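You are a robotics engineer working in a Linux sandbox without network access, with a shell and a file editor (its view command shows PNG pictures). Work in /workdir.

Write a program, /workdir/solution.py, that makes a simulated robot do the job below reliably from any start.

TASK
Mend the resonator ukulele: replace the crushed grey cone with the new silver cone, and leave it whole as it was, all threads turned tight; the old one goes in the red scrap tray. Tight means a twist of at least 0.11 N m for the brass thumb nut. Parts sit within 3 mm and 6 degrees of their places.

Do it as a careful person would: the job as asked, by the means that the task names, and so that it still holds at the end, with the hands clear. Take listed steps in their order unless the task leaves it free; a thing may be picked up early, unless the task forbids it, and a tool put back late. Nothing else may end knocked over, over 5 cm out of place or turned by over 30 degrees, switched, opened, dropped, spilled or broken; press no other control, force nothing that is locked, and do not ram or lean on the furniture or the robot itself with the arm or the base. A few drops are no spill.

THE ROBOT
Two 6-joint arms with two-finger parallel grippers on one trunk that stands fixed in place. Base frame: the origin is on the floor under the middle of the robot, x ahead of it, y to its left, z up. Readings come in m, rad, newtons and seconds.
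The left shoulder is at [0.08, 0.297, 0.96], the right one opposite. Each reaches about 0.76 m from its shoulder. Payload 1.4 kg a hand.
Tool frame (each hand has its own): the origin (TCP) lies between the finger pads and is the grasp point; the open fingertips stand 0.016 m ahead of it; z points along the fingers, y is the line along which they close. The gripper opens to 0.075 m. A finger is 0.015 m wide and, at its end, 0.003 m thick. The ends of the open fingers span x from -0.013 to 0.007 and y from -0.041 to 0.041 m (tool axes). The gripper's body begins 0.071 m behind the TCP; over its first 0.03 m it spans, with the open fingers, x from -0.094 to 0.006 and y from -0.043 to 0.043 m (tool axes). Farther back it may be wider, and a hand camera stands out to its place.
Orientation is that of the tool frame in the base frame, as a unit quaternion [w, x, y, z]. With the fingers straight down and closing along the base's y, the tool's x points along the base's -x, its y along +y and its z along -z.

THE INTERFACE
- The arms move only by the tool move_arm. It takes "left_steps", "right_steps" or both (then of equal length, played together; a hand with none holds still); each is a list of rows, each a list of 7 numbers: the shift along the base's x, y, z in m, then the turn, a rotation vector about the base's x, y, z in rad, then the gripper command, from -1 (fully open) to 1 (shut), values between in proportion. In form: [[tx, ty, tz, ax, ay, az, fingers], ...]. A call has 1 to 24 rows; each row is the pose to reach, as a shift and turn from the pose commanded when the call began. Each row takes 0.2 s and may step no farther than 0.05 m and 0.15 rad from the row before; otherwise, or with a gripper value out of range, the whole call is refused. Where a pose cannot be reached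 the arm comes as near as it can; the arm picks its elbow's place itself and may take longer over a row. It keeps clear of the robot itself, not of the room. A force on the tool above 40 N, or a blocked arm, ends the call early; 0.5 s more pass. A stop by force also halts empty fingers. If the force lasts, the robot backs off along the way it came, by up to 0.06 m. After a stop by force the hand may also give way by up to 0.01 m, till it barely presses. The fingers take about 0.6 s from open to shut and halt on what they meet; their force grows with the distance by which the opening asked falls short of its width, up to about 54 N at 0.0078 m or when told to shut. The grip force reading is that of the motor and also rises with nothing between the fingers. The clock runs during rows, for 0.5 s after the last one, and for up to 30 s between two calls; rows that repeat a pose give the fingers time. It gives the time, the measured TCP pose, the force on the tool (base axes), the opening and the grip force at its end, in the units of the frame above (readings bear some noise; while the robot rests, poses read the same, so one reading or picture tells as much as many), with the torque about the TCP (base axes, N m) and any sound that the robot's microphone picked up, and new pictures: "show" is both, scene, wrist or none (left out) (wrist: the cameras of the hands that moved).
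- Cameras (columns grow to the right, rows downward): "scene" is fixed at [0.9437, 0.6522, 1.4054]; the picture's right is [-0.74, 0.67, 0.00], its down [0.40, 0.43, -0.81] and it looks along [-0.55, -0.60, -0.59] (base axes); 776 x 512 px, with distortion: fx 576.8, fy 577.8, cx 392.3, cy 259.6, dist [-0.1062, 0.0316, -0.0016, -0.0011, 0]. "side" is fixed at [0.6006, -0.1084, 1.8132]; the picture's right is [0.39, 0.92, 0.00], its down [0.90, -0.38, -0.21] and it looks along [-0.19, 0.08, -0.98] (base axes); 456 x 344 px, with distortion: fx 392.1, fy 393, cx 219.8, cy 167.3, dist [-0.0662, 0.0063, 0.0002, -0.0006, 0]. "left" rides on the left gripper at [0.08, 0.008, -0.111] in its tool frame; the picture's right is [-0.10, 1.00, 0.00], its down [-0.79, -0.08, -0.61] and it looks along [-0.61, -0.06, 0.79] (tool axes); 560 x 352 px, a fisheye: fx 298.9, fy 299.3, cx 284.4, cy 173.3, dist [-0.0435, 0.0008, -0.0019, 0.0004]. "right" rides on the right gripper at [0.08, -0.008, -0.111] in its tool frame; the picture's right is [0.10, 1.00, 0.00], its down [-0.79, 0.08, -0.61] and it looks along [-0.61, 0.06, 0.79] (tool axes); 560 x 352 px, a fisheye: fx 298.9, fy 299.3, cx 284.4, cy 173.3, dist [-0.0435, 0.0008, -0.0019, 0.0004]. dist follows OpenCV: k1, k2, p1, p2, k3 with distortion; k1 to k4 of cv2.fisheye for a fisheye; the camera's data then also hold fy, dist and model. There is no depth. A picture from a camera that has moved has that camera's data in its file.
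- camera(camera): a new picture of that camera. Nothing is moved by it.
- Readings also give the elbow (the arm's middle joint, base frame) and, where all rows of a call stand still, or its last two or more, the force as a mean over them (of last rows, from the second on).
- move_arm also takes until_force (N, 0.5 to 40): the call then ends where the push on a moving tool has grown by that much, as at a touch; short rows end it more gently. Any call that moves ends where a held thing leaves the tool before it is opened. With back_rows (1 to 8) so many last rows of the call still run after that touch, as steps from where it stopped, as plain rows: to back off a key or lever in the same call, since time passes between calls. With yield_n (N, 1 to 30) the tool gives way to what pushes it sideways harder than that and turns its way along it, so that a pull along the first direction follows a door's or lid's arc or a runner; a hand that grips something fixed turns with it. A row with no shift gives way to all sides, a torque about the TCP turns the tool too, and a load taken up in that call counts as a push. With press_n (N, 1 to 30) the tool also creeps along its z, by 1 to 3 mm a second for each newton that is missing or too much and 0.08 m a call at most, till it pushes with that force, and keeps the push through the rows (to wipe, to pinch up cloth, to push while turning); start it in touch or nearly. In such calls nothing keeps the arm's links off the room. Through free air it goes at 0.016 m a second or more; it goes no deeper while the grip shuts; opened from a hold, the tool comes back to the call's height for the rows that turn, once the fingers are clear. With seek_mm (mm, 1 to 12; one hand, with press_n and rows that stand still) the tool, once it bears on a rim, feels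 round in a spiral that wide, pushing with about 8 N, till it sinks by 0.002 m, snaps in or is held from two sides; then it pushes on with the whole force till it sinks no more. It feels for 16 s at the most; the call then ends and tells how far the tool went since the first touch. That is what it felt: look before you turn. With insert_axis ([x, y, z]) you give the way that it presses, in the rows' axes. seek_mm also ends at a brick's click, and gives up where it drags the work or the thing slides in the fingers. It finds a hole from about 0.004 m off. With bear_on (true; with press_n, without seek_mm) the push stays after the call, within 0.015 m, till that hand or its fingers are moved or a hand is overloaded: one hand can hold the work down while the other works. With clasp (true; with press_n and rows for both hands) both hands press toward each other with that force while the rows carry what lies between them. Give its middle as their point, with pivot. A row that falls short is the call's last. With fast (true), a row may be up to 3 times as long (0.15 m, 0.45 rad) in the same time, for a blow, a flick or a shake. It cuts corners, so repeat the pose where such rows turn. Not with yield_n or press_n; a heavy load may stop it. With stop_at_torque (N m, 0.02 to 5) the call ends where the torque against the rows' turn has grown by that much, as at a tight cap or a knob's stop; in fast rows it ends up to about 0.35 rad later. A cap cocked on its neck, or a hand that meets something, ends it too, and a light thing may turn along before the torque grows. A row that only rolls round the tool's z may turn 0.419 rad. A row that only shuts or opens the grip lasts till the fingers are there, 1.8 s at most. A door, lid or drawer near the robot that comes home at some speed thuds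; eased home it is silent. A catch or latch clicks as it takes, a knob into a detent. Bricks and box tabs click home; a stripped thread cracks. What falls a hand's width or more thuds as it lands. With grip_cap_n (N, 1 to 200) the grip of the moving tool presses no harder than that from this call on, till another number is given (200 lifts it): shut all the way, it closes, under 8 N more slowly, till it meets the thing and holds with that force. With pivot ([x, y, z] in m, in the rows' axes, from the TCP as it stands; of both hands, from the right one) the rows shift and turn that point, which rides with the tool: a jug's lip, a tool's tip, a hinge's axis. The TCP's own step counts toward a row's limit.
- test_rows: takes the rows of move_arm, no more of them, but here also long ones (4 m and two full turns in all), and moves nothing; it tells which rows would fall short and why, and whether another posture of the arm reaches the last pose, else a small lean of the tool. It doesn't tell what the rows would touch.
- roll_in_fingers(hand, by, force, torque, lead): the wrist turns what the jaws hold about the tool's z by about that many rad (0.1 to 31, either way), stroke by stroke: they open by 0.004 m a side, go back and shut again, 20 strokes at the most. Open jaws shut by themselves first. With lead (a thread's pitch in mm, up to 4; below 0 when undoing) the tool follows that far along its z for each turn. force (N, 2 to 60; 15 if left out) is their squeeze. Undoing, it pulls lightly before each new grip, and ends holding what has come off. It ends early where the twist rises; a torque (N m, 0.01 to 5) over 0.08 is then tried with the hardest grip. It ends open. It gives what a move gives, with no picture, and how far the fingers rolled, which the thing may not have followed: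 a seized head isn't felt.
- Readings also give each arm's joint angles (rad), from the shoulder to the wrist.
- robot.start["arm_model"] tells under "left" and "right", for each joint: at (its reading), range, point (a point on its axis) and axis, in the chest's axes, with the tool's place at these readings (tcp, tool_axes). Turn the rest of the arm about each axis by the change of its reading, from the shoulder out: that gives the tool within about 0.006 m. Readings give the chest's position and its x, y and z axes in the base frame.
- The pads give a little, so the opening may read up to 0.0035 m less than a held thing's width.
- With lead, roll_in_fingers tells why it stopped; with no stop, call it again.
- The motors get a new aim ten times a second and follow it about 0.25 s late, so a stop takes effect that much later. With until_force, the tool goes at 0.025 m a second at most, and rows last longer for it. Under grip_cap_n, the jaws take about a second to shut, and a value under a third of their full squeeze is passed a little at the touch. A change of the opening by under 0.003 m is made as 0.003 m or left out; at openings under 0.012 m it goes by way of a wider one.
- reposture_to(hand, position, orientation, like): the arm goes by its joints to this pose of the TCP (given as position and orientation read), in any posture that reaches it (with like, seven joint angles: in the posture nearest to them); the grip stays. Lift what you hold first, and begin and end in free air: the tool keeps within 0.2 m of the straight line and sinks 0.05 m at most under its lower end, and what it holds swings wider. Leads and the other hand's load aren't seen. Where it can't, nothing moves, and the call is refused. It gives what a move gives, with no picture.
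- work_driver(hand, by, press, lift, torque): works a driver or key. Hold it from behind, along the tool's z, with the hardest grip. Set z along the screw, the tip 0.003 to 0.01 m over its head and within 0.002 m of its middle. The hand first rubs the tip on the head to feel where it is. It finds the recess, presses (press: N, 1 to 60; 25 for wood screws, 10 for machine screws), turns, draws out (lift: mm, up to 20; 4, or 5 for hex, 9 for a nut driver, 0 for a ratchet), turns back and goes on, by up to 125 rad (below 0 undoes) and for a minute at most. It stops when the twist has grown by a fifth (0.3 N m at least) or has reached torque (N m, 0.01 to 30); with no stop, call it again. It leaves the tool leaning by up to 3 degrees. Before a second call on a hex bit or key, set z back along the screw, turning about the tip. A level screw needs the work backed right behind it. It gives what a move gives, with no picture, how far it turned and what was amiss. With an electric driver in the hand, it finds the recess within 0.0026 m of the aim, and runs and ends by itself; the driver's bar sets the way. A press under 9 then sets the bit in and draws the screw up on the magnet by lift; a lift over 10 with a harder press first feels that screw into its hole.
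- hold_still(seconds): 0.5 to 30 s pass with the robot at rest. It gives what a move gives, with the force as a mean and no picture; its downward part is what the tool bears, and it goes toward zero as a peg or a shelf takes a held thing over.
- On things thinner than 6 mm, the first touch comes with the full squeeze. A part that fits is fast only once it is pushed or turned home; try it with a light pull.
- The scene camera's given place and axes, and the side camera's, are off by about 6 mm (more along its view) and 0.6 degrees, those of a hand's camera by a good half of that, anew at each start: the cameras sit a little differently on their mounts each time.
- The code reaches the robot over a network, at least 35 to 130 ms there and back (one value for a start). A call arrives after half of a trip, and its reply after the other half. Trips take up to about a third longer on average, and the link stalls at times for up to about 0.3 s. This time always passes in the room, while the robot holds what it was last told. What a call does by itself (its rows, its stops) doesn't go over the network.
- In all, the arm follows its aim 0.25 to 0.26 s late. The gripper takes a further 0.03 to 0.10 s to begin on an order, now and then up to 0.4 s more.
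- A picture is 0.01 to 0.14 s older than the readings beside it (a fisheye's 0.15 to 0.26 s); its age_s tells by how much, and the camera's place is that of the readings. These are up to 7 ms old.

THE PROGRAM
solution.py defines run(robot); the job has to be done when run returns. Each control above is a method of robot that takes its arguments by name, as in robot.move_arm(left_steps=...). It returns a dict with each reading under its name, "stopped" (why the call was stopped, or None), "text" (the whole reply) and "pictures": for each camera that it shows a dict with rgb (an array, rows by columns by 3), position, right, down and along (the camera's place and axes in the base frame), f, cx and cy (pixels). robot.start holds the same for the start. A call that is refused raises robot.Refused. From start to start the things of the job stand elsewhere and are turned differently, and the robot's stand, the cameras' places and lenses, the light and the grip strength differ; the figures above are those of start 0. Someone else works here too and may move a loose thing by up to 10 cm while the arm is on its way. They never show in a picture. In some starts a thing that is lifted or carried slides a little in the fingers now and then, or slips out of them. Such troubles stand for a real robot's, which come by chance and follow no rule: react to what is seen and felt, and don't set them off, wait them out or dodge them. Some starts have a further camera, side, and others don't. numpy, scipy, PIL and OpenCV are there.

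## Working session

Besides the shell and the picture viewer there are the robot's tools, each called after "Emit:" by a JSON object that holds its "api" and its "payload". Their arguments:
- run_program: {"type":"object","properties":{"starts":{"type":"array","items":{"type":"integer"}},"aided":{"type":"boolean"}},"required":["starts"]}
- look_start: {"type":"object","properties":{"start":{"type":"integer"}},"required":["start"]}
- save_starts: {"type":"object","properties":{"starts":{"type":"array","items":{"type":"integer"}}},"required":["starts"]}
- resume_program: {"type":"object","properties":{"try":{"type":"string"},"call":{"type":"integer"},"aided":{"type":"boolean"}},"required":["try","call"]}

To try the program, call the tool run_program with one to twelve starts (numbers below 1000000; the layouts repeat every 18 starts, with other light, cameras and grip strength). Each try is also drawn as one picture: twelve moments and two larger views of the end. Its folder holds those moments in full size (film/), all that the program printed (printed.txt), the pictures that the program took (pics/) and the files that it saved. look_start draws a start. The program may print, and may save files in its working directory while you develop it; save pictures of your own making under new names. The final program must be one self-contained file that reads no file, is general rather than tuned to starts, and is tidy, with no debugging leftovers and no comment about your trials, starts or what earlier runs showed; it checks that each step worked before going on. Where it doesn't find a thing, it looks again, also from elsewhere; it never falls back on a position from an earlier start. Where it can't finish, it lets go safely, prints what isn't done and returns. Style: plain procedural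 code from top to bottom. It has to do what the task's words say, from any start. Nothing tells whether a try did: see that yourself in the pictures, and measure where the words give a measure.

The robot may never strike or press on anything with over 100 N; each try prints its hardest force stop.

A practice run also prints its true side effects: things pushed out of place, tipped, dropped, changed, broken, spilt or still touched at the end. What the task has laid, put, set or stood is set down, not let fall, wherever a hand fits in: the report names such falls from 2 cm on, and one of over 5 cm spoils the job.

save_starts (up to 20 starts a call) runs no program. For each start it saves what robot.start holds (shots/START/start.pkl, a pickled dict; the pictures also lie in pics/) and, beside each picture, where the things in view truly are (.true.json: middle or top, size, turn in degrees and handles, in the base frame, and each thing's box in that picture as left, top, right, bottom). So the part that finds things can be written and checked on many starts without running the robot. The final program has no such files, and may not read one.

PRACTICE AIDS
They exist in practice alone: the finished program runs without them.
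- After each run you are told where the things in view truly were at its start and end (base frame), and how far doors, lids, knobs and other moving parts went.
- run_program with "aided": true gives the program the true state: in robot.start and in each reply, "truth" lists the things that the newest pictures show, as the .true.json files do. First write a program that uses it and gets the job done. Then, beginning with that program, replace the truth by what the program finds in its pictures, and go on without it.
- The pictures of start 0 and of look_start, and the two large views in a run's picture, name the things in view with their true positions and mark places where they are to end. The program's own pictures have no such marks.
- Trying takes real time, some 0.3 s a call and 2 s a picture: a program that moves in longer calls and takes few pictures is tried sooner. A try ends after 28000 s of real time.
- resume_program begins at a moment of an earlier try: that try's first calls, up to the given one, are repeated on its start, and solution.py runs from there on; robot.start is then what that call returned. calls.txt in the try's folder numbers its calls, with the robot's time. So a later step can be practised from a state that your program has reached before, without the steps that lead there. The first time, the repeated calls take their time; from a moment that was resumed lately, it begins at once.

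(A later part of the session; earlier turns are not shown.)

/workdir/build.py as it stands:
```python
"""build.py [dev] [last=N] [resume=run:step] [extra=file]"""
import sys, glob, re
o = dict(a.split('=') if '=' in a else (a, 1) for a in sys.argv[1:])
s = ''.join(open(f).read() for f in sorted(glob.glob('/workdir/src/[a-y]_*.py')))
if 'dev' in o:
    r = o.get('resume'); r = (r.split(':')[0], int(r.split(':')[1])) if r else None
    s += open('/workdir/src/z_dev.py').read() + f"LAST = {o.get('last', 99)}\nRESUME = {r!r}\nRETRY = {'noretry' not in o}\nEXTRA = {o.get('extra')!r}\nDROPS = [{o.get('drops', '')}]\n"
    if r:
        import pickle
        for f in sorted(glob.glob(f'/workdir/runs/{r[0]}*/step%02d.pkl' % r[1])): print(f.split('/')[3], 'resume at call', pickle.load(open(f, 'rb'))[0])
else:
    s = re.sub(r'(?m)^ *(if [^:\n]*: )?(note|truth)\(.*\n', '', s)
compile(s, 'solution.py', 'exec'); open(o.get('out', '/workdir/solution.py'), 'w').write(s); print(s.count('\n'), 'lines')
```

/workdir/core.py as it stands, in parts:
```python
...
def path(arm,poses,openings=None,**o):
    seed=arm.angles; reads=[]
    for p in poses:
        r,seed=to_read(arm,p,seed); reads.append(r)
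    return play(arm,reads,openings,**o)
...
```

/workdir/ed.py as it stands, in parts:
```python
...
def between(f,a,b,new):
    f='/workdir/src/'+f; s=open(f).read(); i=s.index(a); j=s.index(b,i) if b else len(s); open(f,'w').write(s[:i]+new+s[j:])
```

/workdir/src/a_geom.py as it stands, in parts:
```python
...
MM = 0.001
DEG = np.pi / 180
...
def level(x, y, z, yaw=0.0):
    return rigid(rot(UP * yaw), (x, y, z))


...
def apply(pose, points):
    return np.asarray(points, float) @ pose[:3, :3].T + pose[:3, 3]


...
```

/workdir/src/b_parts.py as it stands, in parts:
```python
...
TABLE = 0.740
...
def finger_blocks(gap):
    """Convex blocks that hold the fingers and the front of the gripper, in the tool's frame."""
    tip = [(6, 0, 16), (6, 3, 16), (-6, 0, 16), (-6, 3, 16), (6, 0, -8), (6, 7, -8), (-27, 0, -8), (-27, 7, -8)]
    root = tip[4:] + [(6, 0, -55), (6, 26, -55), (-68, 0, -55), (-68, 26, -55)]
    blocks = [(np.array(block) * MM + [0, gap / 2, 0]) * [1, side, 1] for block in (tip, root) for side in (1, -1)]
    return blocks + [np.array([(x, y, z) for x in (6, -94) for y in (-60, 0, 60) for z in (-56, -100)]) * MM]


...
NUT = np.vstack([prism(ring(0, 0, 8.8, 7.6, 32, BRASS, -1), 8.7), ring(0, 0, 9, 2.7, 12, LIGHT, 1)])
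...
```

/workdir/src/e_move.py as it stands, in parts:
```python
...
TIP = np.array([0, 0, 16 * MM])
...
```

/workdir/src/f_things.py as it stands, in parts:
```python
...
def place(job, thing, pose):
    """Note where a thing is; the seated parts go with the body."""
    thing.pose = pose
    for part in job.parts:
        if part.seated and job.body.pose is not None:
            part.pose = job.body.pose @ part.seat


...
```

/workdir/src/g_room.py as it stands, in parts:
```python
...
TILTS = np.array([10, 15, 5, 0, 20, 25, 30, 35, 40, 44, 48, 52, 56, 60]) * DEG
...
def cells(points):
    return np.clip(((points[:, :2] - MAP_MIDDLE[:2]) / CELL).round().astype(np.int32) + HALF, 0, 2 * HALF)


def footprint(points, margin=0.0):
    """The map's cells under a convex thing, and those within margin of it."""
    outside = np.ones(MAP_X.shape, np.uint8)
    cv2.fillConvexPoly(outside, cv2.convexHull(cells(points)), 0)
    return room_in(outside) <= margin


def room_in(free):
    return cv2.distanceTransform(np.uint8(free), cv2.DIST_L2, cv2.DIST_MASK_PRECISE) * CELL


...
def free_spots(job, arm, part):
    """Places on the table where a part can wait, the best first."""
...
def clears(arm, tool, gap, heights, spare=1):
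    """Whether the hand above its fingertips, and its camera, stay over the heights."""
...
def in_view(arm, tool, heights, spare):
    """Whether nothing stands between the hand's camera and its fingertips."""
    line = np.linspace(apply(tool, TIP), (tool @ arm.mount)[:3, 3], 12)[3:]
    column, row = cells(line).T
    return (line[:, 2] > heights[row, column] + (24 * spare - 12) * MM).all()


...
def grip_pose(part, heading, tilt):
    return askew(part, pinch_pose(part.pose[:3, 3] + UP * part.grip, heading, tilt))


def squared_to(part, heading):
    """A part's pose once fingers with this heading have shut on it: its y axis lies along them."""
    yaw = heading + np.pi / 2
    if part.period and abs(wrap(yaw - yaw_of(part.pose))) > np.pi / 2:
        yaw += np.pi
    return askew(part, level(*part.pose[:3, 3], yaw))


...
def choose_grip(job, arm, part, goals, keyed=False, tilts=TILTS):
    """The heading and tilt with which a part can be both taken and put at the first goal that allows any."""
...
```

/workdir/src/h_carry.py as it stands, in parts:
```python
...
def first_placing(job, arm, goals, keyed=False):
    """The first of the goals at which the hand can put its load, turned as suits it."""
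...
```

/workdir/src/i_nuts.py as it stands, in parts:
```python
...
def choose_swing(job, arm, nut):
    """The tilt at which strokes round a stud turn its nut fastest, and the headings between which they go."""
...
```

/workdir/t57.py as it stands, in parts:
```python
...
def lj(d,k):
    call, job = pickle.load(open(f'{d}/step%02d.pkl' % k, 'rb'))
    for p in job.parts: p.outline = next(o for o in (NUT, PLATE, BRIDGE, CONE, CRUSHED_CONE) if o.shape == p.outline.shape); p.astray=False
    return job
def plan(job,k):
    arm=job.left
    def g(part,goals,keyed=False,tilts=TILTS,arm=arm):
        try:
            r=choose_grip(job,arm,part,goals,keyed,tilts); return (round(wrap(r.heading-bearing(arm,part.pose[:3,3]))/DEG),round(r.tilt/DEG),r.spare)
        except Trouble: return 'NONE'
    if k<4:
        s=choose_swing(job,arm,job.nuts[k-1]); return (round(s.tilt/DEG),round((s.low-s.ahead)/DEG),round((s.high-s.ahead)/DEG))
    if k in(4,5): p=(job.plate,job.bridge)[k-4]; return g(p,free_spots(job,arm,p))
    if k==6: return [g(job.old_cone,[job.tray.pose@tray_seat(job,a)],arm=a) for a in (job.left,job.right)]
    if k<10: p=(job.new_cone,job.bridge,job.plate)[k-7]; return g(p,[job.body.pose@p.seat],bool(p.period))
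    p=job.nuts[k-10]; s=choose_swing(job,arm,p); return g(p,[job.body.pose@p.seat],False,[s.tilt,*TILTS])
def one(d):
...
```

```bash
cd /workdir && python3 - <<'E'
s=open('t57.py').read()
s=s.replace("""    if k<4:
        s=choose_swing(job,arm,job.nuts[k-1]); return (round(s.tilt/DEG),round((s.low-s.ahead)/DEG),round((s.high-s.ahead)/DEG))
""","""    def sw(p):
        try: s=choose_swing(job,arm,p); return (round(s.tilt/DEG),round((s.low-s.ahead)/DEG),round((s.high-s.ahead)/DEG))
        except Trouble: return 'NOSWING'
    if k<4: return sw(job.nuts[k-1])
""").replace("p=job.nuts[k-10]; s=choose_swing(job,arm,p); return g(p,[job.body.pose@p.seat],False,[s.tilt,*TILTS])","p=job.nuts[k-10]; s=sw(p); return s,g(p,[job.body.pose@p.seat],False,[(10 if s=='NOSWING' else s[0])*DEG,*TILTS])").replace("Pool(4)","Pool(2)")
open('t57.py','w').write(s)
E
time OMP_NUM_THREADS=1 OPENBLAS_NUM_THREADS=1 python3 t57.py
```

```text
[0, 1, 2, 3, 4, 5, 6, 7, 8, 9, 10, 11, 12, 13, 14, 15, 16, 17]
043_start54 10:((10, -116, 112), (0, 10, 1))->((10, -116, 112), (-60, 15, 1)) 11:((25, -64, 64), (40, 25, 1))->((25, -64, 64), (40, 35, 1)) 12:((10, -116, 112), (-20, 10, 1))->((10, -116, 112), (60, 10, 1))
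043_start55 10:((10, -116, 112), (-20, 10, 1))->((10, -116, 112), (60, 0, 1)) 12:((10, -116, 112), (0, 10, 1))->((10, -116, 112), (-60, 0, 1))
039_start38 10:((10, -112, 112), (-20, 10, 1))->((10, -112, 112), (60, 0, 1)) 11:((10, -112, 112), (-75, 10, 1))->((10, -112, 112), (-75, 35, 1))
043_start57 8:(1, 10, 1)->(1, 15, 1) 10:((10, -116, 112), (0, 10, 1))->((10, -116, 112), (90, 10, 1)) 11:((15, -112, 108), (60, 15, 1))->((15, -112, 108), (60, 30, 1)) 12:((10, -116, 112), (20, 10, 1))->((10, -116, 112), (60, 25, 1))
043_start58 8:(-20, 10, 1)->(-20, 25, 1) 11:((15, -108, 112), (75, 15, 1))->((15, -108, 112), (90, 25, 1)) 12:((10, -112, 116), (0, 10, 1))->((10, -112, 116), (-60, 5, 1))
033_start5 10:((10, -116, 108), (-40, 10, 1))->((10, -116, 108), (-90, 25, 1)) 11:((20, -76, 76), (40, 20, 1))->((20, -76, 76), (90, 25, 1)) 12:((10, -116, 112), (0, 10, 1))->((10, -116, 112), (0, 25, 1))
033_start6 10:((10, -112, 116), (0, 10, 1))->((10, -112, 116), (-75, 25, 1)) 12:((10, -112, 116), (90, 10, 1))->((10, -112, 116), (-20, 40, 1))
043_start61 2:(40, -48, 48)->(35, -40, 28) 10:((15, -108, 112), (0, 15, 1))->((15, -108, 112), (-20, 25, 1)) 11:((40, -48, 48), (0, 40, 1))->((35, -36, 36), (0, 35, 1)) 12:((10, -112, 116), (0, 10, 1))->((10, -112, 116), (-75, 15, 1))
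033_start8 10:((10, -76, 116), (0, 10, 1))->((10, -76, 116), (60, 5, 1)) 11:((10, -112, 116), (40, 10, 1))->((10, -112, 116), (90, 25, 1)) 12:((10, -112, 116), (0, 10, 1))->((10, -112, 116), (-60, 10, 1))
043_start63 10:((10, -116, 112), (0, 10, 1))->((10, -116, 112), (90, 0, 1)) 11:((15, -100, 100), (-40, 15, 1))->((15, -100, 100), (-90, 25, 1)) 12:((10, -112, 112), (60, 10, 1))->((10, -112, 112), (90, 25, 1))
043_start64 10:((10, -116, 112), (-90, 10, 1))->((10, -116, 112), (-75, 30, 1))
035_start2009 8:(0, 10, 1)->(0, 20, 1) 11:((10, -112, 112), (0, 10, 1))->((10, -112, 112), (60, 35, 1)) 12:((10, -112, 112), (0, 10, 1))->((10, -112, 112), (40, 20, 1))
043_start66 10:((10, -112, 112), (-60, 10, 1))->((10, -112, 112), (-60, 25, 1)) 11:((10, -112, 112), (90, 10, 1))->((10, -112, 112), (90, 30, 1)) 12:((10, -112, 112), (0, 10, 1))->((10, -112, 112), (-40, 0, 1))
043_start67 10:((10, -108, 116), (0, 10, 1))->((10, -108, 116), (75, 0, 1)) 11:((20, -64, 64), (0, 20, 1))->((20, -64, 64), (0, 30, 1)) 12:((10, -108, 116), (0, 10, 1))->((10, -108, 116), (-40, 10, 1))
039_start50 10:((10, -112, 112), (0, 10, 1))->((10, -112, 112), (90, 0, 1)) 11:((20, -72, 72), (40, 20, 1))->((20, -72, 72), (40, 35, 1)) 12:((10, -112, 112), (0, 10, 1))->((10, -112, 112), (-20, 10, 1))
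043_start69 10:((10, -112, 112), (0, 10, 1))->((10, -112, 112), (90, 10, 1)) 11:((15, -112, 112), (-40, 15, 1))->((15, -112, 112), (-90, 30, 1)) 12:((10, -112, 112), (20, 10, 1))->((10, -112, 112), (75, 25, 1))
043_start70 2:(40, -48, 48)->(40, -48, 0) 10:((15, -96, 96), (0, 15, 1))->((15, -96, 96), (0, 25, 1)) 11:((40, -48, 48), (0, 40, 1))->('NOSWING', (40, 35, 1)) 12:((10, -108, 116), (0, 10, 1))->((10, -108, 116), (-40, 15, 1))
043_start71 10:((10, -120, 108), (-20, 10, 1))->((10, -120, 108), (60, 0, 1))
real	1m53.283s
user	3m34.484s
sys	0m1.345s
```

```bash
cd /workdir && python3 - <<'E'
from ed import *
between('g_room.py','def clears(','def in_view(','''def clears(arm, tool, gap, heights, spare=1):
    """Whether the hand above its fingertips, and its camera, stay over the heights."""
    gripper = np.array([(x, y, -56) for x in (6, -44, -94) for y in (-45, 0, 45)]) * MM
    camera = apply(arm.mount, np.array([(x, y, 0) for x in (-20, 0, 20) for y in (-20, 20)]) * MM)
    levels = 9 if apply(tool, TIP)[2] < TABLE + 0.02 else 2  # down on the table, a wall may meet a finger's middle
    fingers = [np.linspace(block[:4], block[4:], levels).reshape(-1, 3) for block in finger_blocks(gap)[2:4]]
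    points = apply(tool, np.vstack([*fingers, gripper, camera]))
    column, row = cells(points).T
    return (points[:, 2] > heights[row, column] + 5 * MM * spare).all()


''')
E
sed -n 98,125p src/g_room.py; cat ed.py
cat > t58.py <<'E'
from dv import *
import glob, dv, os, sys, multiprocessing as mp
exec(open('t57.py').read().split('def one(d)')[0].split('import glob',1)[1].split('\n',1)[1])
def one(d):
    out=[]; job=lj(d,1); arm=job.left; dv.clears=new
    dist=room_in(~footprint(apply(job.body.pose, job.body.hull[0])))
    for p in (*job.nuts,job.plate,job.bridge):
        if p.outline is NUT: s=choose_swing(job,arm,p); h,t=s.ahead,s.tilt
        else: g=choose_grip(job,arm,p,free_spots(job,arm,p)); h,t=g.heading,g.tilt
        arm.load=p; arm.held=inv(grip_pose(p,h,t))@squared_to(p,h); p.seated=False
        p.pose=first_placing(job,arm,free_spots(job,arm,p)); arm.load=None
        c,r=cells(p.pose[None,:3,3])[0]
        if p is not job.plate: out.append('%d/%d'%(dist[r,c]*1e3,norm(p.pose[:2,3]-arm.pivots[0,:2])*1e3))
    job.old_cone.seated=False; job.old_cone.pose=job.tray.pose@level(0,0,.004)
    for k in range(7,13):
        dv.clears=old; a=plan(job,k); dv.clears=new; b=plan(job,k)
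        if a!=b: out.append(f'{k}:{a}->{b}')
        elif k>7 and k!=9: out.append(f'{k}:{b if k<10 else b[1]}')
        p=(job.new_cone,job.bridge,job.plate,*job.nuts)[k-7]; p.seated=True; place(job,job.body,job.body.pose)
    return d,out
seen={}
for d in sorted(glob.glob('runs/03[359]_start*')+glob.glob('runs/043_start*'))[::-1]:
    if os.path.exists(d+'/step12.pkl'): seen.setdefault(int(d.split('start')[-1])%18,d)
with mp.Pool(2) as P:
    for d,o in P.map(one,[seen[k] for k in sorted(seen)]): print(d[5:],' '.join(o))
E
time OMP_NUM_THREADS=1 OPENBLAS_NUM_THREADS=1 python3 t58.py
```

```text
        job.mat[area] = job.flat[area] = False
        raise Trouble(f'the place for the {part.name} is taken')


def clears(arm, tool, gap, heights, spare=1):
    """Whether the hand above its fingertips, and its camera, stay over the heights."""
    gripper = np.array([(x, y, -56) for x in (6, -44, -94) for y in (-45, 0, 45)]) * MM
    camera = apply(arm.mount, np.array([(x, y, 0) for x in (-20, 0, 20) for y in (-20, 20)]) * MM)
    levels = 9 if apply(tool, TIP)[2] < TABLE + 0.02 else 2  # down on the table, a wall may meet a finger's middle
    fingers = [np.linspace(block[:4], block[4:], levels).reshape(-1, 3) for block in finger_blocks(gap)[2:4]]
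    points = apply(tool, np.vstack([*fingers, gripper, camera]))
    column, row = cells(points).T
    return (points[:, 2] > heights[row, column] + 5 * MM * spare).all()


def in_view(arm, tool, heights, spare):
    """Whether nothing stands between the hand's camera and its fingertips."""
    line = np.linspace(apply(tool, TIP), (tool @ arm.mount)[:3, 3], 12)[3:]
    column, row = cells(line).T
    return (line[:, 2] > heights[row, column] + (24 * spare - 12) * MM).all()


def usable(arm, tool, part, heights, spare=1):
    if part.radius < 0.03 and apply(tool, TIP)[2] < TABLE + 0.02 and not in_view(arm, tool, heights, spare):
        return False
    return clears(arm, tool, part.width + 12 * MM, heights, spare) and \
        in_reach(arm, tool, spare) and in_reach(arm, at_cruise(tool), spare)

def sub(f,a,b,n=1):
    f='/workdir/src/'+f; s=open(f).read(); assert s.count(a)>=1,(f,a); assert n==0 or s.count(a)==1,('many',f,a); open(f,'w').write(s.replace(a,b))

def between(f,a,b,new):
    f='/workdir/src/'+f; s=open(f).read(); i=s.index(a); j=s.index(b,i) if b else len(s); open(f,'w').write(s[:i]+new+s[j:])
043_start54 100/365 56/342 124/322 159/362 8:(0, 10, 1) 10:(0, 10, 1) 11:(0, 25, 1) 12:(0, 10, 1)
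043_start55 76/440 69/460 115/460 111/304 8:(0, 10, 1) 10:(0, 10, 1) 11:(0, 15, 1) 12:(0, 10, 1)
039_start38 48/334 152/365 192/350 240/336 8:(0, 10, 1) 10:(0, 10, 1) 11:(0, 10, 1) 12:(-20, 10, 1)
043_start57 84/371 75/390 75/346 104/432 8:(0, 10, 1) 10:(0, 10, 1) 11:(0, 15, 1) 12:(0, 10, 1)
043_start58 94/315 65/459 57/428 244/445 8:(0, 10, 1) 10:(0, 10, 1) 11:(0, 10, 1) 12:(0, 15, 1)
033_start5 182/322 70/459 56/309 231/354 8:(0, 10, 1) 10:(0, 10, 1) 11:(0, 20, 1) 12:((10, -116, 112), (0, 10, 1))->((10, -116, 112), (20, 10, 1))
033_start6 56/326 144/312 52/275 192/352 8:(0, 10, 1) 10:(0, 10, 1) 11:(0, 10, 1) 12:((10, -112, 116), (-20, 10, 1))->((10, -112, 116), (-40, 10, 1))
043_start61 75/349 76/345 74/338 114/302 8:(0, 20, 1) 10:(0, 15, 1) 11:(0, 40, 1) 12:(0, 10, 1)
033_start8 100/458 75/417 76/301 75/352 8:(0, 10, 1) 10:(0, 10, 1) 11:(0, 10, 1) 12:(0, 10, 1)
043_start63 57/300 103/459 75/457 48/406 8:(0, 10, 1) 10:((10, -116, 112), (0, 10, 1))->((10, -116, 112), (20, 10, 1)) 11:(0, 15, 1) 12:(0, 10, 1)
043_start64 125/366 52/472 91/335 260/382 8:(0, 10, 1) 10:(0, 10, 1) 11:(-20, 10, 1) 12:(0, 10, 1)
035_start2009 88/427 76/312 76/346 75/403 8:(0, 10, 1) 10:(0, 10, 1) 11:(0, 10, 1) 12:(0, 10, 1)
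043_start66 112/302 75/437 76/393 73/301 8:(0, 10, 1) 10:(0, 10, 1) 11:(0, 10, 1) 12:(0, 10, 1)
043_start67 48/310 39/363 168/333 264/461 8:(0, 10, 1) 10:((10, -108, 116), (0, 10, 1))->((10, -108, 116), (-60, 10, 1)) 11:((20, -64, 64), (0, 20, 1))->((20, -64, 64), (-60, 20, 1)) 12:(0, 10, 1)
039_start50 91/327 75/440 57/403 48/309 8:(40, 10, 1) 10:(0, 10, 1) 11:(0, 20, 1) 12:(0, 10, 1)
043_start69 103/331 73/454 62/423 48/476 8:(0, 10, 1) 10:(0, 10, 1) 11:(0, 15, 1) 12:(0, 10, 1)
043_start70 76/341 75/410 76/377 76/347 8:(0, 20, 1) 10:(0, 15, 1) 11:(0, 40, 1) 12:(0, 10, 1)
043_start71 148/301 56/474 63/456 216/364 8:(0, 10, 1) 10:(0, 10, 1) 11:(0, 10, 1) 12:(0, 10, 1)
real	1m23.387s
user	2m37.094s
sys	0m3.089s
```

```bash
cd /workdir && python3 build.py dev && rm -rf src_bak_044 && cp -r src src_bak_044
```

```text
1780 lines
```

Emit:
{"api": "run_program", "payload": {"starts": [72,73,76,77,79,81,82,84,85,86,87,88], "aided": true}}

```text
start 72: the program ran to its end; ended at 1295 s after 504 calls; force stops 0; side effects: none; picture: runs/044_start72/film.png
truly, at the start (base frame, m): teal resonator ukulele body middle [0.509, 0.165, 0.774], turned -92.0 degrees; new silver cone middle [0.528, 0.402, 0.758], turned -91.0 degrees; round wooden bridge middle [0.51, 0.203, 0.813], turned -92.0 degrees; silver cover plate middle [0.51, 0.203, 0.813], turned -92.0 degrees; brass thumb nut middle [0.513, 0.288, 0.805], turned -92.0 degrees; brass thumb nut middle [0.573, 0.146, 0.805], turned -92.0 degrees; brass thumb nut middle [0.443, 0.151, 0.805], turned -92.0 degrees; crushed grey cone middle [0.51, 0.203, 0.792], turned -92.0 degrees; scrap top [0.479, -0.241, 0.744], turned -90.0 degrees; red scrap tray middle [0.479, -0.241, 0.754],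 turned -90.0 degrees
truly, at the end (base frame, m): teal resonator ukulele body middle [0.509, 0.165, 0.774], turned -92.0 degrees; new silver cone middle [0.509, 0.202, 0.792], turned -109.0 degrees; round wooden bridge middle [0.509, 0.202, 0.813], turned -92.0 degrees; silver cover plate middle [0.51, 0.202, 0.813], turned -92.0 degrees; brass thumb nut middle [0.513, 0.287, 0.805], turned -26.0 degrees; brass thumb nut middle [0.574, 0.146, 0.805], turned -17.0 degrees; brass thumb nut middle [0.443, 0.15, 0.805], turned 130.0 degrees; crushed grey cone middle [0.474, -0.242, 0.762], turned -113.0 degrees; scrap top [0.479, -0.241, 0.744], turned -90.0 degrees; red scrap tray middle [0.479, -0.241, 0.754], turned -90.0 degrees; steel pole piece middle [0.634, -0.441, 0.759], turned -90.0 degrees; steel pole piece middle [0.634, -0.475, 0.759], turned -90.0 degrees; steel pole piece middle [0.634, -0.509, 0.759], turned -90.0 degrees; steel pole piece middle [0.634, -0.543, 0.759], turned -90.0 degrees; pole block middle [0.652, -0.493, 0.747], turned -90.0 degrees; steel pole piece middle [0.67, -0.441, 0.759], turned -90.0 degrees
  #304 t793 TROUBLE the thumb nut is no longer where it was
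END call 504 t 1294.9 real 3256

start 73: the program ran to its end; ended at 1248 s after 470 calls; force stops 0; side effects: none; picture: runs/044_start73/film.png
truly, at the start (base frame, m): teal resonator ukulele body middle [0.485, 0.203, 0.774], turned -64.0 degrees; new silver cone middle [0.229, 0.313, 0.759], turned -42.0 degrees; round wooden bridge middle [0.468, 0.237, 0.813], turned -64.0 degrees; silver cover plate middle [0.468, 0.236, 0.813], turned -64.0 degrees; brass thumb nut middle [0.431, 0.313, 0.805], turned -64.0 degrees; brass thumb nut middle [0.55, 0.216, 0.805], turned -64.0 degrees; brass thumb nut middle [0.433, 0.159, 0.805], turned -64.0 degrees; crushed grey cone middle [0.468, 0.236, 0.792], turned -64.0 degrees; scrap top [0.603, -0.118, 0.744], turned -41.0 degrees; polishing cloth middle [0.293, 0.477, 0.76], its own corners [[0.328, 0.454, 0.741], [0.331, 0.543, 0.741], [0.35, 0.45, 0.765], [0.182, 0.414, 0.741]], 22% lying open; red scrap tray middle [0.603, -0.118, 0.754], turned -41.0 degrees; wax tin middle [0.458, 0.589, 0.76], turned -45.0 degrees
truly, at the end (base frame, m): teal resonator ukulele body middle [0.485, 0.202, 0.774], turned -64.0 degrees; new silver cone middle [0.467, 0.234, 0.792], turned 26.0 degrees; round wooden bridge middle [0.466, 0.234, 0.813], turned -62.0 degrees; silver cover plate middle [0.469, 0.235, 0.813], turned -64.0 degrees; brass thumb nut middle [0.43, 0.312, 0.805], turned 10.0 degrees; brass thumb nut middle [0.55, 0.216, 0.805], turned 140.0 degrees; brass thumb nut middle [0.434, 0.158, 0.805], turned -9.0 degrees; crushed grey cone middle [0.598, -0.121, 0.762], turned -93.0 degrees; scrap top [0.603, -0.118, 0.744], turned -41.0 degrees; polishing cloth middle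 [0.293, 0.476, 0.76], its own corners [[0.328, 0.454, 0.741], [0.331, 0.543, 0.741], [0.35, 0.45, 0.765], [0.183, 0.413, 0.741]], 22% lying open; black tone knob middle [0.117, 0.643, 0.756], turned -45.0 degrees; white spray cap middle [0.398, 0.649, 0.759], turned -45.0 degrees; wax tin middle [0.458, 0.589, 0.76], turned -45.0 degrees; knurled cap nut middle [0.163, 0.686, 0.754], turned -45.0 degrees; knurled cap nut middle [0.205, 0.728, 0.754], turned -45.0 degrees; gold volume knob middle [0.076, 0.684, 0.756], turned -45.0 degrees
END call 470 t 1247.8 real 3244

start 76: the program ran to its end; ended at 1192 s after 468 calls; force stops 0; side effects: none; picture: runs/044_start76/film.png
truly, at the start (base frame, m): teal resonator ukulele body middle [0.451, 0.112, 0.774], turned -98.0 degrees; new silver cone middle [0.49, 0.363, 0.759], turned -90.0 degrees; round wooden bridge middle [0.456, 0.149, 0.813], turned -98.0 degrees; silver cover plate middle [0.456, 0.149, 0.813], turned -98.0 degrees; brass thumb nut middle [0.468, 0.233, 0.805], turned -98.0 degrees; brass thumb nut middle [0.513, 0.086, 0.805], turned -98.0 degrees; brass thumb nut middle [0.384, 0.104, 0.805], turned -98.0 degrees; crushed grey cone middle [0.456, 0.149, 0.792], turned -98.0 degrees; scrap top [0.424, -0.227, 0.744], turned -80.0 degrees; red scrap tray middle [0.424, -0.227, 0.754], turned -80.0 degrees; brass baseplate middle [0.6, -0.202, 0.747], turned -90.0 degrees; polishing cloth middle [0.644, 0.43, 0.76], its own corners [[0.653, 0.39, 0.741], [0.718, 0.45, 0.741], [0.666, 0.371, 0.765], [0.522, 0.464, 0.741]], 22% lying open
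truly, at the end (base frame, m): teal resonator ukulele body middle [0.452, 0.111, 0.774], turned -98.0 degrees; new silver cone middle [0.458, 0.147, 0.792], turned -116.0 degrees; round wooden bridge middle [0.458, 0.148, 0.813], turned -97.0 degrees; silver cover plate middle [0.456, 0.147, 0.813], turned -98.0 degrees; brass thumb nut middle [0.469, 0.232, 0.805], turned -90.0 degrees; brass thumb nut middle [0.514, 0.085, 0.805], turned -13.0 degrees; brass thumb nut middle [0.385, 0.103, 0.805], turned -45.0 degrees; crushed grey cone middle [0.422, -0.23, 0.762], turned -135.0 degrees; scrap top [0.424, -0.227, 0.744], turned -80.0 degrees; red scrap tray middle [0.424, -0.227, 0.754], turned -80.0 degrees; steel pole piece middle [0.584, -0.491, 0.759], turned -90.0 degrees; steel pole piece middle [0.584, -0.525, 0.759], turned -90.0 degrees; steel pole piece middle [0.584, -0.559, 0.759], turned -90.0 degrees; steel pole piece middle [0.584, -0.593, 0.759], turned -90.0 degrees; pole block middle [0.602, -0.543, 0.747], turned -90.0 degrees; steel pole piece middle [0.62, -0.491, 0.759], turned -90.0 degrees
END call 468 t 1191.9 real 3048

start 77: the program ran to its end; ended at 1368 s after 563 calls; force stops 0; side effects: none; picture: runs/044_start77/film.png
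truly, at the start (base frame, m): teal resonator ukulele body middle [0.48, 0.099, 0.774], turned -120.0 degrees; new silver cone middle [0.49, 0.363, 0.759], turned -90.0 degrees; round wooden bridge middle [0.499, 0.131, 0.813], turned -120.0 degrees; silver cover plate middle [0.499, 0.131, 0.813], turned -120.0 degrees; brass thumb nut middle [0.541, 0.205, 0.805], turned -120.0 degrees; brass thumb nut middle [0.527, 0.051, 0.805], turned -120.0 degrees; brass thumb nut middle [0.415, 0.117, 0.805], turned -120.0 degrees; crushed grey cone middle [0.499, 0.131, 0.792], turned -120.0 degrees; scrap top [0.44, -0.285, 0.744], turned -87.0 degrees; red scrap tray middle [0.44, -0.285, 0.754], turned -87.0 degrees; brass baseplate middle [0.6, -0.202, 0.747], turned -90.0 degrees
truly, at the end (base frame, m): teal resonator ukulele body middle [0.481, 0.098, 0.774], turned -120.0 degrees; new silver cone middle [0.501, 0.131, 0.792], turned -120.0 degrees; round wooden bridge middle [0.501, 0.131, 0.813], turned -120.0 degrees; silver cover plate middle [0.499, 0.13, 0.813], turned -120.0 degrees; brass thumb nut middle [0.543, 0.203, 0.805], turned -57.0 degrees; brass thumb nut middle [0.528, 0.05, 0.805], turned -75.0 degrees; brass thumb nut middle [0.416, 0.116, 0.805], turned -127.0 degrees; crushed grey cone middle [0.438, -0.293, 0.762], turned -164.0 degrees; scrap top [0.44, -0.285, 0.744], turned -87.0 degrees; red scrap tray middle [0.44, -0.285, 0.754], turned -87.0 degrees; steel pole piece middle [0.584, -0.491, 0.759], turned -90.0 degrees; steel pole piece middle [0.584, -0.525, 0.759], turned -90.0 degrees; steel pole piece middle [0.584, -0.559, 0.759], turned -90.0 degrees; steel pole piece middle [0.584, -0.593, 0.759], turned -90.0 degrees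; pole block middle [0.602, -0.542, 0.747], turned -90.0 degrees; steel pole piece middle [0.62, -0.491, 0.759], turned -90.0 degrees
  #358 t869 TROUBLE the thumb nut does not go into its seat
END call 563 t 1368.2 real 3571

start 79: the program ran to its end; ended at 1361 s after 555 calls; force stops 1, the hardest at 42 N; side effects: none; picture: runs/044_start79/film.png
truly, at the start (base frame, m): teal resonator ukulele body middle [0.556, 0.111, 0.774], turned -89.0 degrees; new silver cone middle [0.463, 0.346, 0.758], turned -93.0 degrees; round wooden bridge middle [0.556, 0.149, 0.813], turned -89.0 degrees; silver cover plate middle [0.556, 0.149, 0.813], turned -89.0 degrees; brass thumb nut middle [0.555, 0.234, 0.805], turned -89.0 degrees; brass thumb nut middle [0.621, 0.095, 0.805], turned -89.0 degrees; brass thumb nut middle [0.491, 0.094, 0.805], turned -89.0 degrees; crushed grey cone middle [0.556, 0.149, 0.792], turned -89.0 degrees; scrap top [0.416, -0.256, 0.744], turned -97.0 degrees; red scrap tray middle [0.416, -0.256, 0.754], turned -97.0 degrees; brass baseplate middle [0.6, -0.202, 0.747], turned -90.0 degrees; polishing cloth middle [0.644, 0.43, 0.76], its own corners [[0.653, 0.39, 0.741], [0.718, 0.45, 0.741], [0.665, 0.371, 0.765], [0.522, 0.464, 0.741]], 22% lying open; wound coil middle [0.685, -0.192, 0.746], turned -90.0 degrees
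truly, at the end (base frame, m): teal resonator ukulele body middle [0.559, 0.111, 0.774], turned -90.0 degrees; new silver cone middle [0.559, 0.148, 0.792], turned -118.0 degrees; round wooden bridge middle [0.559, 0.148, 0.813], turned -89.0 degrees; silver cover plate middle [0.558, 0.148, 0.813], turned -90.0 degrees; brass thumb nut middle [0.558, 0.233, 0.805], turned 121.0 degrees; brass thumb nut middle [0.624, 0.094, 0.805], turned -112.0 degrees; brass thumb nut middle [0.494, 0.093, 0.805], turned -143.0 degrees; crushed grey cone middle [0.411, -0.252, 0.762], turned -131.0 degrees; scrap top [0.416, -0.256, 0.744], turned -97.0 degrees; red scrap tray middle [0.416, -0.256, 0.754], turned -97.0 degrees; steel pole piece middle [0.584, -0.491, 0.759], turned -90.0 degrees; steel pole piece middle [0.584, -0.525, 0.759], turned -90.0 degrees; steel pole piece middle [0.584, -0.559, 0.759], turned -90.0 degrees; steel pole piece middle [0.584, -0.593, 0.759], turned -90.0 degrees; pole block middle [0.602, -0.542, 0.747], turned -90.0 degrees; steel pole piece middle [0.62, -0.491, 0.759], turned -90.0 degrees
  #279 t719 TROUBLE stopped in row 5 (left hand): the held thing left the tool; the commanded pose is now the measured one
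  #387 t985 TROUBLE stopped in row 2 (left hand): the force on the tool passed its limit at 42 N (the readings are from after the stop); the commanded
  #477 t1185 TROUBLE the thumb nut is no longer where it was
END call 555 t 1361.0 real 3602

start 81: the program ran to its end; ended at 1138 s after 452 calls; force stops 0; side effects: none; picture: runs/044_start81/film.png
truly, at the start (base frame, m): teal resonator ukulele body middle [0.482, 0.104, 0.774], turned -54.0 degrees; new silver cone middle [0.423, 0.374, 0.758], turned -82.0 degrees; round wooden bridge middle [0.46, 0.134, 0.813], turned -54.0 degrees; silver cover plate middle [0.46, 0.134, 0.813], turned -54.0 degrees; brass thumb nut middle [0.41, 0.203, 0.805], turned -54.0 degrees; brass thumb nut middle [0.545, 0.129, 0.805], turned -54.0 degrees; brass thumb nut middle [0.44, 0.052, 0.805], turned -54.0 degrees; crushed grey cone middle [0.46, 0.134, 0.792], turned -54.0 degrees; scrap top [0.423, -0.211, 0.744], turned -90.0 degrees; red scrap tray middle [0.423, -0.211, 0.754], turned -90.0 degrees; polishing cloth middle [0.644, 0.43, 0.76], its own corners [[0.653, 0.39, 0.741], [0.718, 0.45, 0.741], [0.665, 0.371, 0.765], [0.522, 0.464, 0.741]], 22% lying open; brass baseplate middle [0.6, -0.202, 0.747], turned -90.0 degrees
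truly, at the end (base frame, m): teal resonator ukulele body middle [0.483, 0.104, 0.774], turned -54.0 degrees; new silver cone middle [0.461, 0.134, 0.792], turned -118.0 degrees; round wooden bridge middle [0.46, 0.134, 0.813], turned -53.0 degrees; silver cover plate middle [0.461, 0.135, 0.813], turned -54.0 degrees; brass thumb nut middle [0.41, 0.203, 0.805], turned -62.0 degrees; brass thumb nut middle [0.545, 0.129, 0.805], turned 28.0 degrees; brass thumb nut middle [0.44, 0.052, 0.805], turned -17.0 degrees; crushed grey cone middle [0.418, -0.216, 0.762], turned -88.0 degrees; scrap top [0.424, -0.211, 0.744], turned -90.0 degrees; red scrap tray middle [0.424, -0.211, 0.754], turned -90.0 degrees; steel pole piece middle [0.584, -0.491, 0.759], turned -90.0 degrees; steel pole piece middle [0.584, -0.525, 0.759], turned -90.0 degrees; steel pole piece middle [0.584, -0.559, 0.759], turned -90.0 degrees; steel pole piece middle [0.584, -0.593, 0.759], turned -90.0 degrees; pole block middle [0.602, -0.542, 0.747], turned -90.0 degrees; steel pole piece middle [0.62, -0.491, 0.759], turned -90.0 degrees
END call 452 t 1138.0 real 2892

start 82: the program ran to its end; ended at 1321 s after 514 calls; force stops 0; side effects: none; picture: runs/044_start82/film.png
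truly, at the start (base frame, m): teal resonator ukulele body middle [0.366, 0.102, 0.774], turned -74.0 degrees; new silver cone middle [0.325, 0.389, 0.758], turned -98.0 degrees; round wooden bridge middle [0.356, 0.138, 0.813], turned -74.0 degrees; silver cover plate middle [0.356, 0.138, 0.813], turned -74.0 degrees; brass thumb nut middle [0.332, 0.22, 0.805], turned -74.0 degrees; brass thumb nut middle [0.434, 0.104, 0.805], turned -74.0 degrees; brass thumb nut middle [0.309, 0.067, 0.805], turned -74.0 degrees; crushed grey cone middle [0.356, 0.138, 0.792], turned -74.0 degrees; scrap top [0.345, -0.202, 0.744], turned -89.0 degrees; red scrap tray middle [0.345, -0.202, 0.754], turned -89.0 degrees; brass baseplate middle [0.5, -0.202, 0.747], turned -90.0 degrees; wound coil middle [0.585, -0.192, 0.746], turned -90.0 degrees; polishing cloth middle [0.544, 0.43, 0.76], its own corners [[0.553, 0.39, 0.741], [0.618, 0.45, 0.741], [0.565, 0.371, 0.765], [0.422, 0.464, 0.741]], 22% lying open
truly, at the end (base frame, m): teal resonator ukulele body middle [0.366, 0.101, 0.774], turned -74.0 degrees; new silver cone middle [0.354, 0.137, 0.792], turned -148.0 degrees; round wooden bridge middle [0.354, 0.137, 0.813], turned -73.0 degrees; silver cover plate middle [0.356, 0.137, 0.813], turned -74.0 degrees; brass thumb nut middle [0.331, 0.219, 0.805], turned -19.0 degrees; brass thumb nut middle [0.433, 0.103, 0.805], turned 10.0 degrees; brass thumb nut middle [0.308, 0.066, 0.805], turned 137.0 degrees; crushed grey cone middle [0.341, -0.2, 0.762], turned -106.0 degrees; scrap top [0.345, -0.202, 0.744], turned -89.0 degrees; steel pole piece middle [0.484, -0.491, 0.759], turned -90.0 degrees; steel pole piece middle [0.484, -0.525, 0.759], turned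 -90.0 degrees; steel pole piece middle [0.484, -0.559, 0.759], turned -90.0 degrees; steel pole piece middle [0.52, -0.491, 0.759], turned -90.0 degrees; steel pole piece middle [0.484, -0.593, 0.759], turned -90.0 degrees; pole block middle [0.502, -0.542, 0.747], turned -90.0 degrees; steel pole piece middle [0.52, -0.525, 0.759], turned -90.0 degrees
  #157 t452 TROUBLE stopped in row 6 (left hand): the held thing left the tool; the commanded pose is now the measured one
  #271 t689 TROUBLE stopped in row 4 (left hand): the held thing left the tool; the commanded pose is now the measured one
END call 514 t 1320.5 real 3376

start 84: the program ran to its end; ended at 1116 s after 447 calls; force stops 0; side effects: none; picture: runs/044_start84/film.png
truly, at the start (base frame, m): teal resonator ukulele body middle [0.451, 0.112, 0.774], turned -55.0 degrees; new silver cone middle [0.238, 0.243, 0.759], turned -45.0 degrees; round wooden bridge middle [0.429, 0.143, 0.813], turned -55.0 degrees; silver cover plate middle [0.429, 0.143, 0.813], turned -55.0 degrees; brass thumb nut middle [0.38, 0.212, 0.805], turned -55.0 degrees; brass thumb nut middle [0.514, 0.135, 0.805], turned -55.0 degrees; brass thumb nut middle [0.408, 0.06, 0.805], turned -55.0 degrees; crushed grey cone middle [0.429, 0.143, 0.792], turned -55.0 degrees; scrap top [0.593, -0.19, 0.744], turned -60.0 degrees; polishing cloth middle [0.293, 0.406, 0.76], its own corners [[0.328, 0.383, 0.741], [0.331, 0.473, 0.741], [0.35, 0.379, 0.765], [0.182, 0.344, 0.741]], 22% lying open; red scrap tray middle [0.593, -0.19, 0.754], turned -60.0 degrees
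truly, at the end (base frame, m): teal resonator ukulele body middle [0.452, 0.112, 0.774], turned -55.0 degrees; new silver cone middle [0.431, 0.142, 0.792], turned 13.0 degrees; round wooden bridge middle [0.431, 0.143, 0.813], turned -54.0 degrees; silver cover plate middle [0.431, 0.142, 0.813], turned -55.0 degrees; brass thumb nut middle [0.381, 0.212, 0.805], turned -60.0 degrees; brass thumb nut middle [0.515, 0.135, 0.805], turned -53.0 degrees; brass thumb nut middle [0.408, 0.06, 0.805], turned -30.0 degrees; crushed grey cone middle [0.585, -0.191, 0.762], turned -92.0 degrees; scrap top [0.593, -0.19, 0.744], turned -60.0 degrees; polishing cloth middle [0.293, 0.406, 0.76], its own corners [[0.328, 0.383, 0.741], [0.331, 0.473, 0.741], [0.35, 0.379, 0.765], [0.183, 0.344, 0.741]], 22% lying open; white spray cap middle [0.398, 0.578, 0.759], turned -45.0 degrees; wax tin middle [0.458, 0.518, 0.76], turned -45.0 degrees; black tone knob middle [0.117, 0.573, 0.756], turned -45.0 degrees; knurled cap nut middle [0.163, 0.615, 0.754], turned -45.0 degrees; knurled cap nut middle [0.205, 0.658, 0.754], turned -45.0 degrees; polish spray middle [0.458, 0.638, 0.791], turned -45.0 degrees
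END call 447 t 1116.2 real 2803

start 85: the program ran to its end; ended at 1236 s after 478 calls; force stops 0; side effects: none; picture: runs/044_start85/film.png
truly, at the start (base frame, m): teal resonator ukulele body middle [0.484, 0.053, 0.774], turned -54.0 degrees; new silver cone middle [0.324, 0.266, 0.758], turned -46.0 degrees; round wooden bridge middle [0.462, 0.083, 0.813], turned -54.0 degrees; silver cover plate middle [0.462, 0.083, 0.813], turned -54.0 degrees; brass thumb nut middle [0.413, 0.152, 0.805], turned -54.0 degrees; brass thumb nut middle [0.547, 0.077, 0.805], turned -54.0 degrees; brass thumb nut middle [0.441, 0.001, 0.805], turned -54.0 degrees; crushed grey cone middle [0.462, 0.083, 0.792], turned -54.0 degrees; scrap top [0.757, -0.21, 0.744], turned -35.0 degrees; polishing cloth middle [0.399, 0.441, 0.76], its own corners [[0.434, 0.419, 0.741], [0.437, 0.508, 0.741], [0.456, 0.414, 0.765], [0.289, 0.379, 0.741]], 22% lying open
truly, at the end (base frame, m): teal resonator ukulele body middle [0.485, 0.052, 0.774], turned -54.0 degrees; new silver cone middle [0.464, 0.082, 0.792], turned -72.0 degrees; round wooden bridge middle [0.464, 0.082, 0.813], turned -54.0 degrees; silver cover plate middle [0.464, 0.083, 0.813], turned -54.0 degrees; brass thumb nut middle [0.414, 0.152, 0.805], turned 155.0 degrees; brass thumb nut middle [0.548, 0.076, 0.805], turned -74.0 degrees; brass thumb nut middle [0.442, 0.0, 0.805], turned -124.0 degrees; crushed grey cone middle [0.753, -0.212, 0.762], turned -91.0 degrees; scrap top [0.757, -0.21, 0.744], turned -35.0 degrees; polishing cloth middle [0.399, 0.441, 0.759], its own corners [[0.434, 0.419, 0.741], [0.437, 0.508, 0.741], [0.457, 0.416, 0.762], [0.288, 0.379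, 0.741]], 22% lying open; white spray cap middle [0.504, 0.613, 0.759], turned -45.0 degrees; wax tin middle [0.564, 0.553, 0.76], turned -45.0 degrees; lemon oil middle [0.628, 0.61, 0.778], turned -45.0 degrees; wooden care box middle [0.592, 0.637, 0.755], turned -45.0 degrees
END call 478 t 1235.7 real 3174

start 86: the program ran to its end; ended at 1238 s after 478 calls; force stops 0; side effects: none; picture: runs/044_start86/film.png
truly, at the start (base frame, m): teal resonator ukulele body middle [0.479, 0.128, 0.774], turned -91.0 degrees; new silver cone middle [0.49, 0.363, 0.759], turned -90.0 degrees; round wooden bridge middle [0.48, 0.165, 0.813], turned -91.0 degrees; silver cover plate middle [0.48, 0.165, 0.813], turned -91.0 degrees; brass thumb nut middle [0.481, 0.25, 0.805], turned -91.0 degrees; brass thumb nut middle [0.544, 0.11, 0.805], turned -91.0 degrees; brass thumb nut middle [0.414, 0.112, 0.805], turned -91.0 degrees; crushed grey cone middle [0.48, 0.165, 0.792], turned -91.0 degrees; scrap top [0.448, -0.288, 0.744], turned -88.0 degrees; red scrap tray middle [0.448, -0.288, 0.754], turned -88.0 degrees; brass baseplate middle [0.6, -0.202, 0.747], turned -90.0 degrees
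truly, at the end (base frame, m): teal resonator ukulele body middle [0.479, 0.128, 0.774], turned -91.0 degrees; new silver cone middle [0.48, 0.165, 0.792], turned -115.0 degrees; round wooden bridge middle [0.48, 0.164, 0.813], turned -91.0 degrees; silver cover plate middle [0.48, 0.165, 0.813], turned -91.0 degrees; brass thumb nut middle [0.481, 0.25, 0.805], turned -96.0 degrees; brass thumb nut middle [0.543, 0.109, 0.805], turned -111.0 degrees; brass thumb nut middle [0.413, 0.112, 0.805], turned -96.0 degrees; crushed grey cone middle [0.441, -0.296, 0.762], turned -138.0 degrees; scrap top [0.448, -0.288, 0.744], turned -88.0 degrees; red scrap tray middle [0.448, -0.288, 0.754], turned -88.0 degrees; steel pole piece middle [0.584, -0.491, 0.759], turned -90.0 degrees; steel pole piece middle [0.584, -0.525, 0.759], turned -90.0 degrees; steel pole piece middle [0.584, -0.559, 0.759], turned -90.0 degrees; steel pole piece middle [0.584, -0.593, 0.759], turned -90.0 degrees; pole block middle [0.602, -0.543, 0.747], turned -90.0 degrees; steel pole piece middle [0.62, -0.491, 0.759], turned -90.0 degrees
END call 478 t 1238.2 real 3325

start 87: the program ran to its end; ended at 1265 s after 506 calls; force stops 0; side effects: none; picture: runs/044_start87/film.png
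truly, at the start (base frame, m): teal resonator ukulele body middle [0.445, 0.1, 0.774], turned -63.0 degrees; new silver cone middle [0.49, 0.363, 0.759], turned -90.0 degrees; round wooden bridge middle [0.428, 0.134, 0.813], turned -63.0 degrees; silver cover plate middle [0.428, 0.134, 0.813], turned -63.0 degrees; brass thumb nut middle [0.39, 0.209, 0.805], turned -63.0 degrees; brass thumb nut middle [0.511, 0.114, 0.805], turned -63.0 degrees; brass thumb nut middle [0.394, 0.055, 0.805], turned -63.0 degrees; crushed grey cone middle [0.428, 0.134, 0.792], turned -63.0 degrees; scrap top [0.452, -0.235, 0.744], turned -92.0 degrees; red scrap tray middle [0.452, -0.235, 0.754], turned -92.0 degrees; polishing cloth middle [0.644, 0.43, 0.76], its own corners [[0.653, 0.39, 0.741], [0.718, 0.45, 0.741], [0.666, 0.371, 0.765], [0.522, 0.464, 0.741]], 22% lying open; brass baseplate middle [0.6, -0.202, 0.747], turned -90.0 degrees
truly, at the end (base frame, m): teal resonator ukulele body middle [0.445, 0.1, 0.774], turned -63.0 degrees; new silver cone middle [0.429, 0.132, 0.792], turned -122.0 degrees; round wooden bridge middle [0.429, 0.132, 0.813], turned -63.0 degrees; silver cover plate middle [0.428, 0.134, 0.813], turned -63.0 degrees; brass thumb nut middle [0.39, 0.209, 0.805], turned -42.0 degrees; brass thumb nut middle [0.511, 0.114, 0.805], turned -59.0 degrees; brass thumb nut middle [0.394, 0.055, 0.805], turned -127.0 degrees; crushed grey cone middle [0.448, -0.241, 0.762], turned -103.0 degrees; scrap top [0.453, -0.235, 0.744], turned -92.0 degrees; red scrap tray middle [0.453, -0.235, 0.754], turned -92.0 degrees; steel pole piece middle [0.584, -0.491, 0.759], turned -90.0 degrees; steel pole piece middle [0.584, -0.525, 0.759], turned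 -90.0 degrees; steel pole piece middle [0.584, -0.559, 0.759], turned -90.0 degrees; steel pole piece middle [0.584, -0.593, 0.759], turned -90.0 degrees; pole block middle [0.602, -0.543, 0.747], turned -90.0 degrees; steel pole piece middle [0.62, -0.491, 0.759], turned -90.0 degrees
  #305 t744 TROUBLE the thumb nut does not go into its seat
END call 506 t 1264.9 real 3261

start 88: the program ran to its end; ended at 1172 s after 477 calls; force stops 0; side effects: none; picture: runs/044_start88/film.png
truly, at the start (base frame, m): teal resonator ukulele body middle [0.527, 0.084, 0.774], turned -99.0 degrees; new silver cone middle [0.256, 0.408, 0.758], turned -109.0 degrees; round wooden bridge middle [0.533, 0.121, 0.813], turned -99.0 degrees; silver cover plate middle [0.533, 0.121, 0.813], turned -99.0 degrees; brass thumb nut middle [0.546, 0.205, 0.805], turned -99.0 degrees; brass thumb nut middle [0.589, 0.057, 0.805], turned -99.0 degrees; brass thumb nut middle [0.46, 0.077, 0.805], turned -99.0 degrees; crushed grey cone middle [0.533, 0.121, 0.792], turned -99.0 degrees; scrap top [0.301, -0.193, 0.744], turned -88.0 degrees; red scrap tray middle [0.301, -0.193, 0.754], turned -88.0 degrees; brass baseplate middle [0.45, -0.152, 0.747], turned -90.0 degrees; wound coil middle [0.535, -0.143, 0.746], turned -90.0 degrees; wound coil middle [0.593, -0.143, 0.746], turned -90.0 degrees; polishing cloth middle [0.494, 0.48, 0.76], its own corners [[0.503, 0.44, 0.741], [0.568, 0.5, 0.741], [0.516, 0.421, 0.765], [0.372, 0.514, 0.741]], 22% lying open
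truly, at the end (base frame, m): teal resonator ukulele body middle [0.533, 0.085, 0.774], turned -97.0 degrees; new silver cone middle [0.537, 0.122, 0.792], turned 164.0 degrees; round wooden bridge middle [0.537, 0.122, 0.813], turned -97.0 degrees; silver cover plate middle [0.538, 0.123, 0.813], turned -97.0 degrees; brass thumb nut middle [0.548, 0.207, 0.805], turned -45.0 degrees; brass thumb nut middle [0.595, 0.06, 0.805], turned 20.0 degrees; brass thumb nut middle [0.466, 0.077, 0.805], turned 136.0 degrees; crushed grey cone middle [0.295, -0.189, 0.762], turned -141.0 degrees; scrap top [0.301, -0.193, 0.744], turned -88.0 degrees; steel pole piece middle [0.434, -0.441, 0.759], turned -90.0 degrees; steel pole piece middle [0.434, -0.475, 0.759], turned -90.0 degrees; steel pole piece middle [0.434, -0.509, 0.759], turned -90.0 degrees; steel pole piece middle [0.434, -0.543, 0.759], turned -90.0 degrees; pole block middle [0.452, -0.493, 0.747], turned -90.0 degrees; steel pole piece middle [0.47, -0.441, 0.759], turned -90.0 degrees; steel pole piece middle [0.47, -0.475, 0.759], turned -90.0 degrees
END call 477 t 1172.4 real 3083
```

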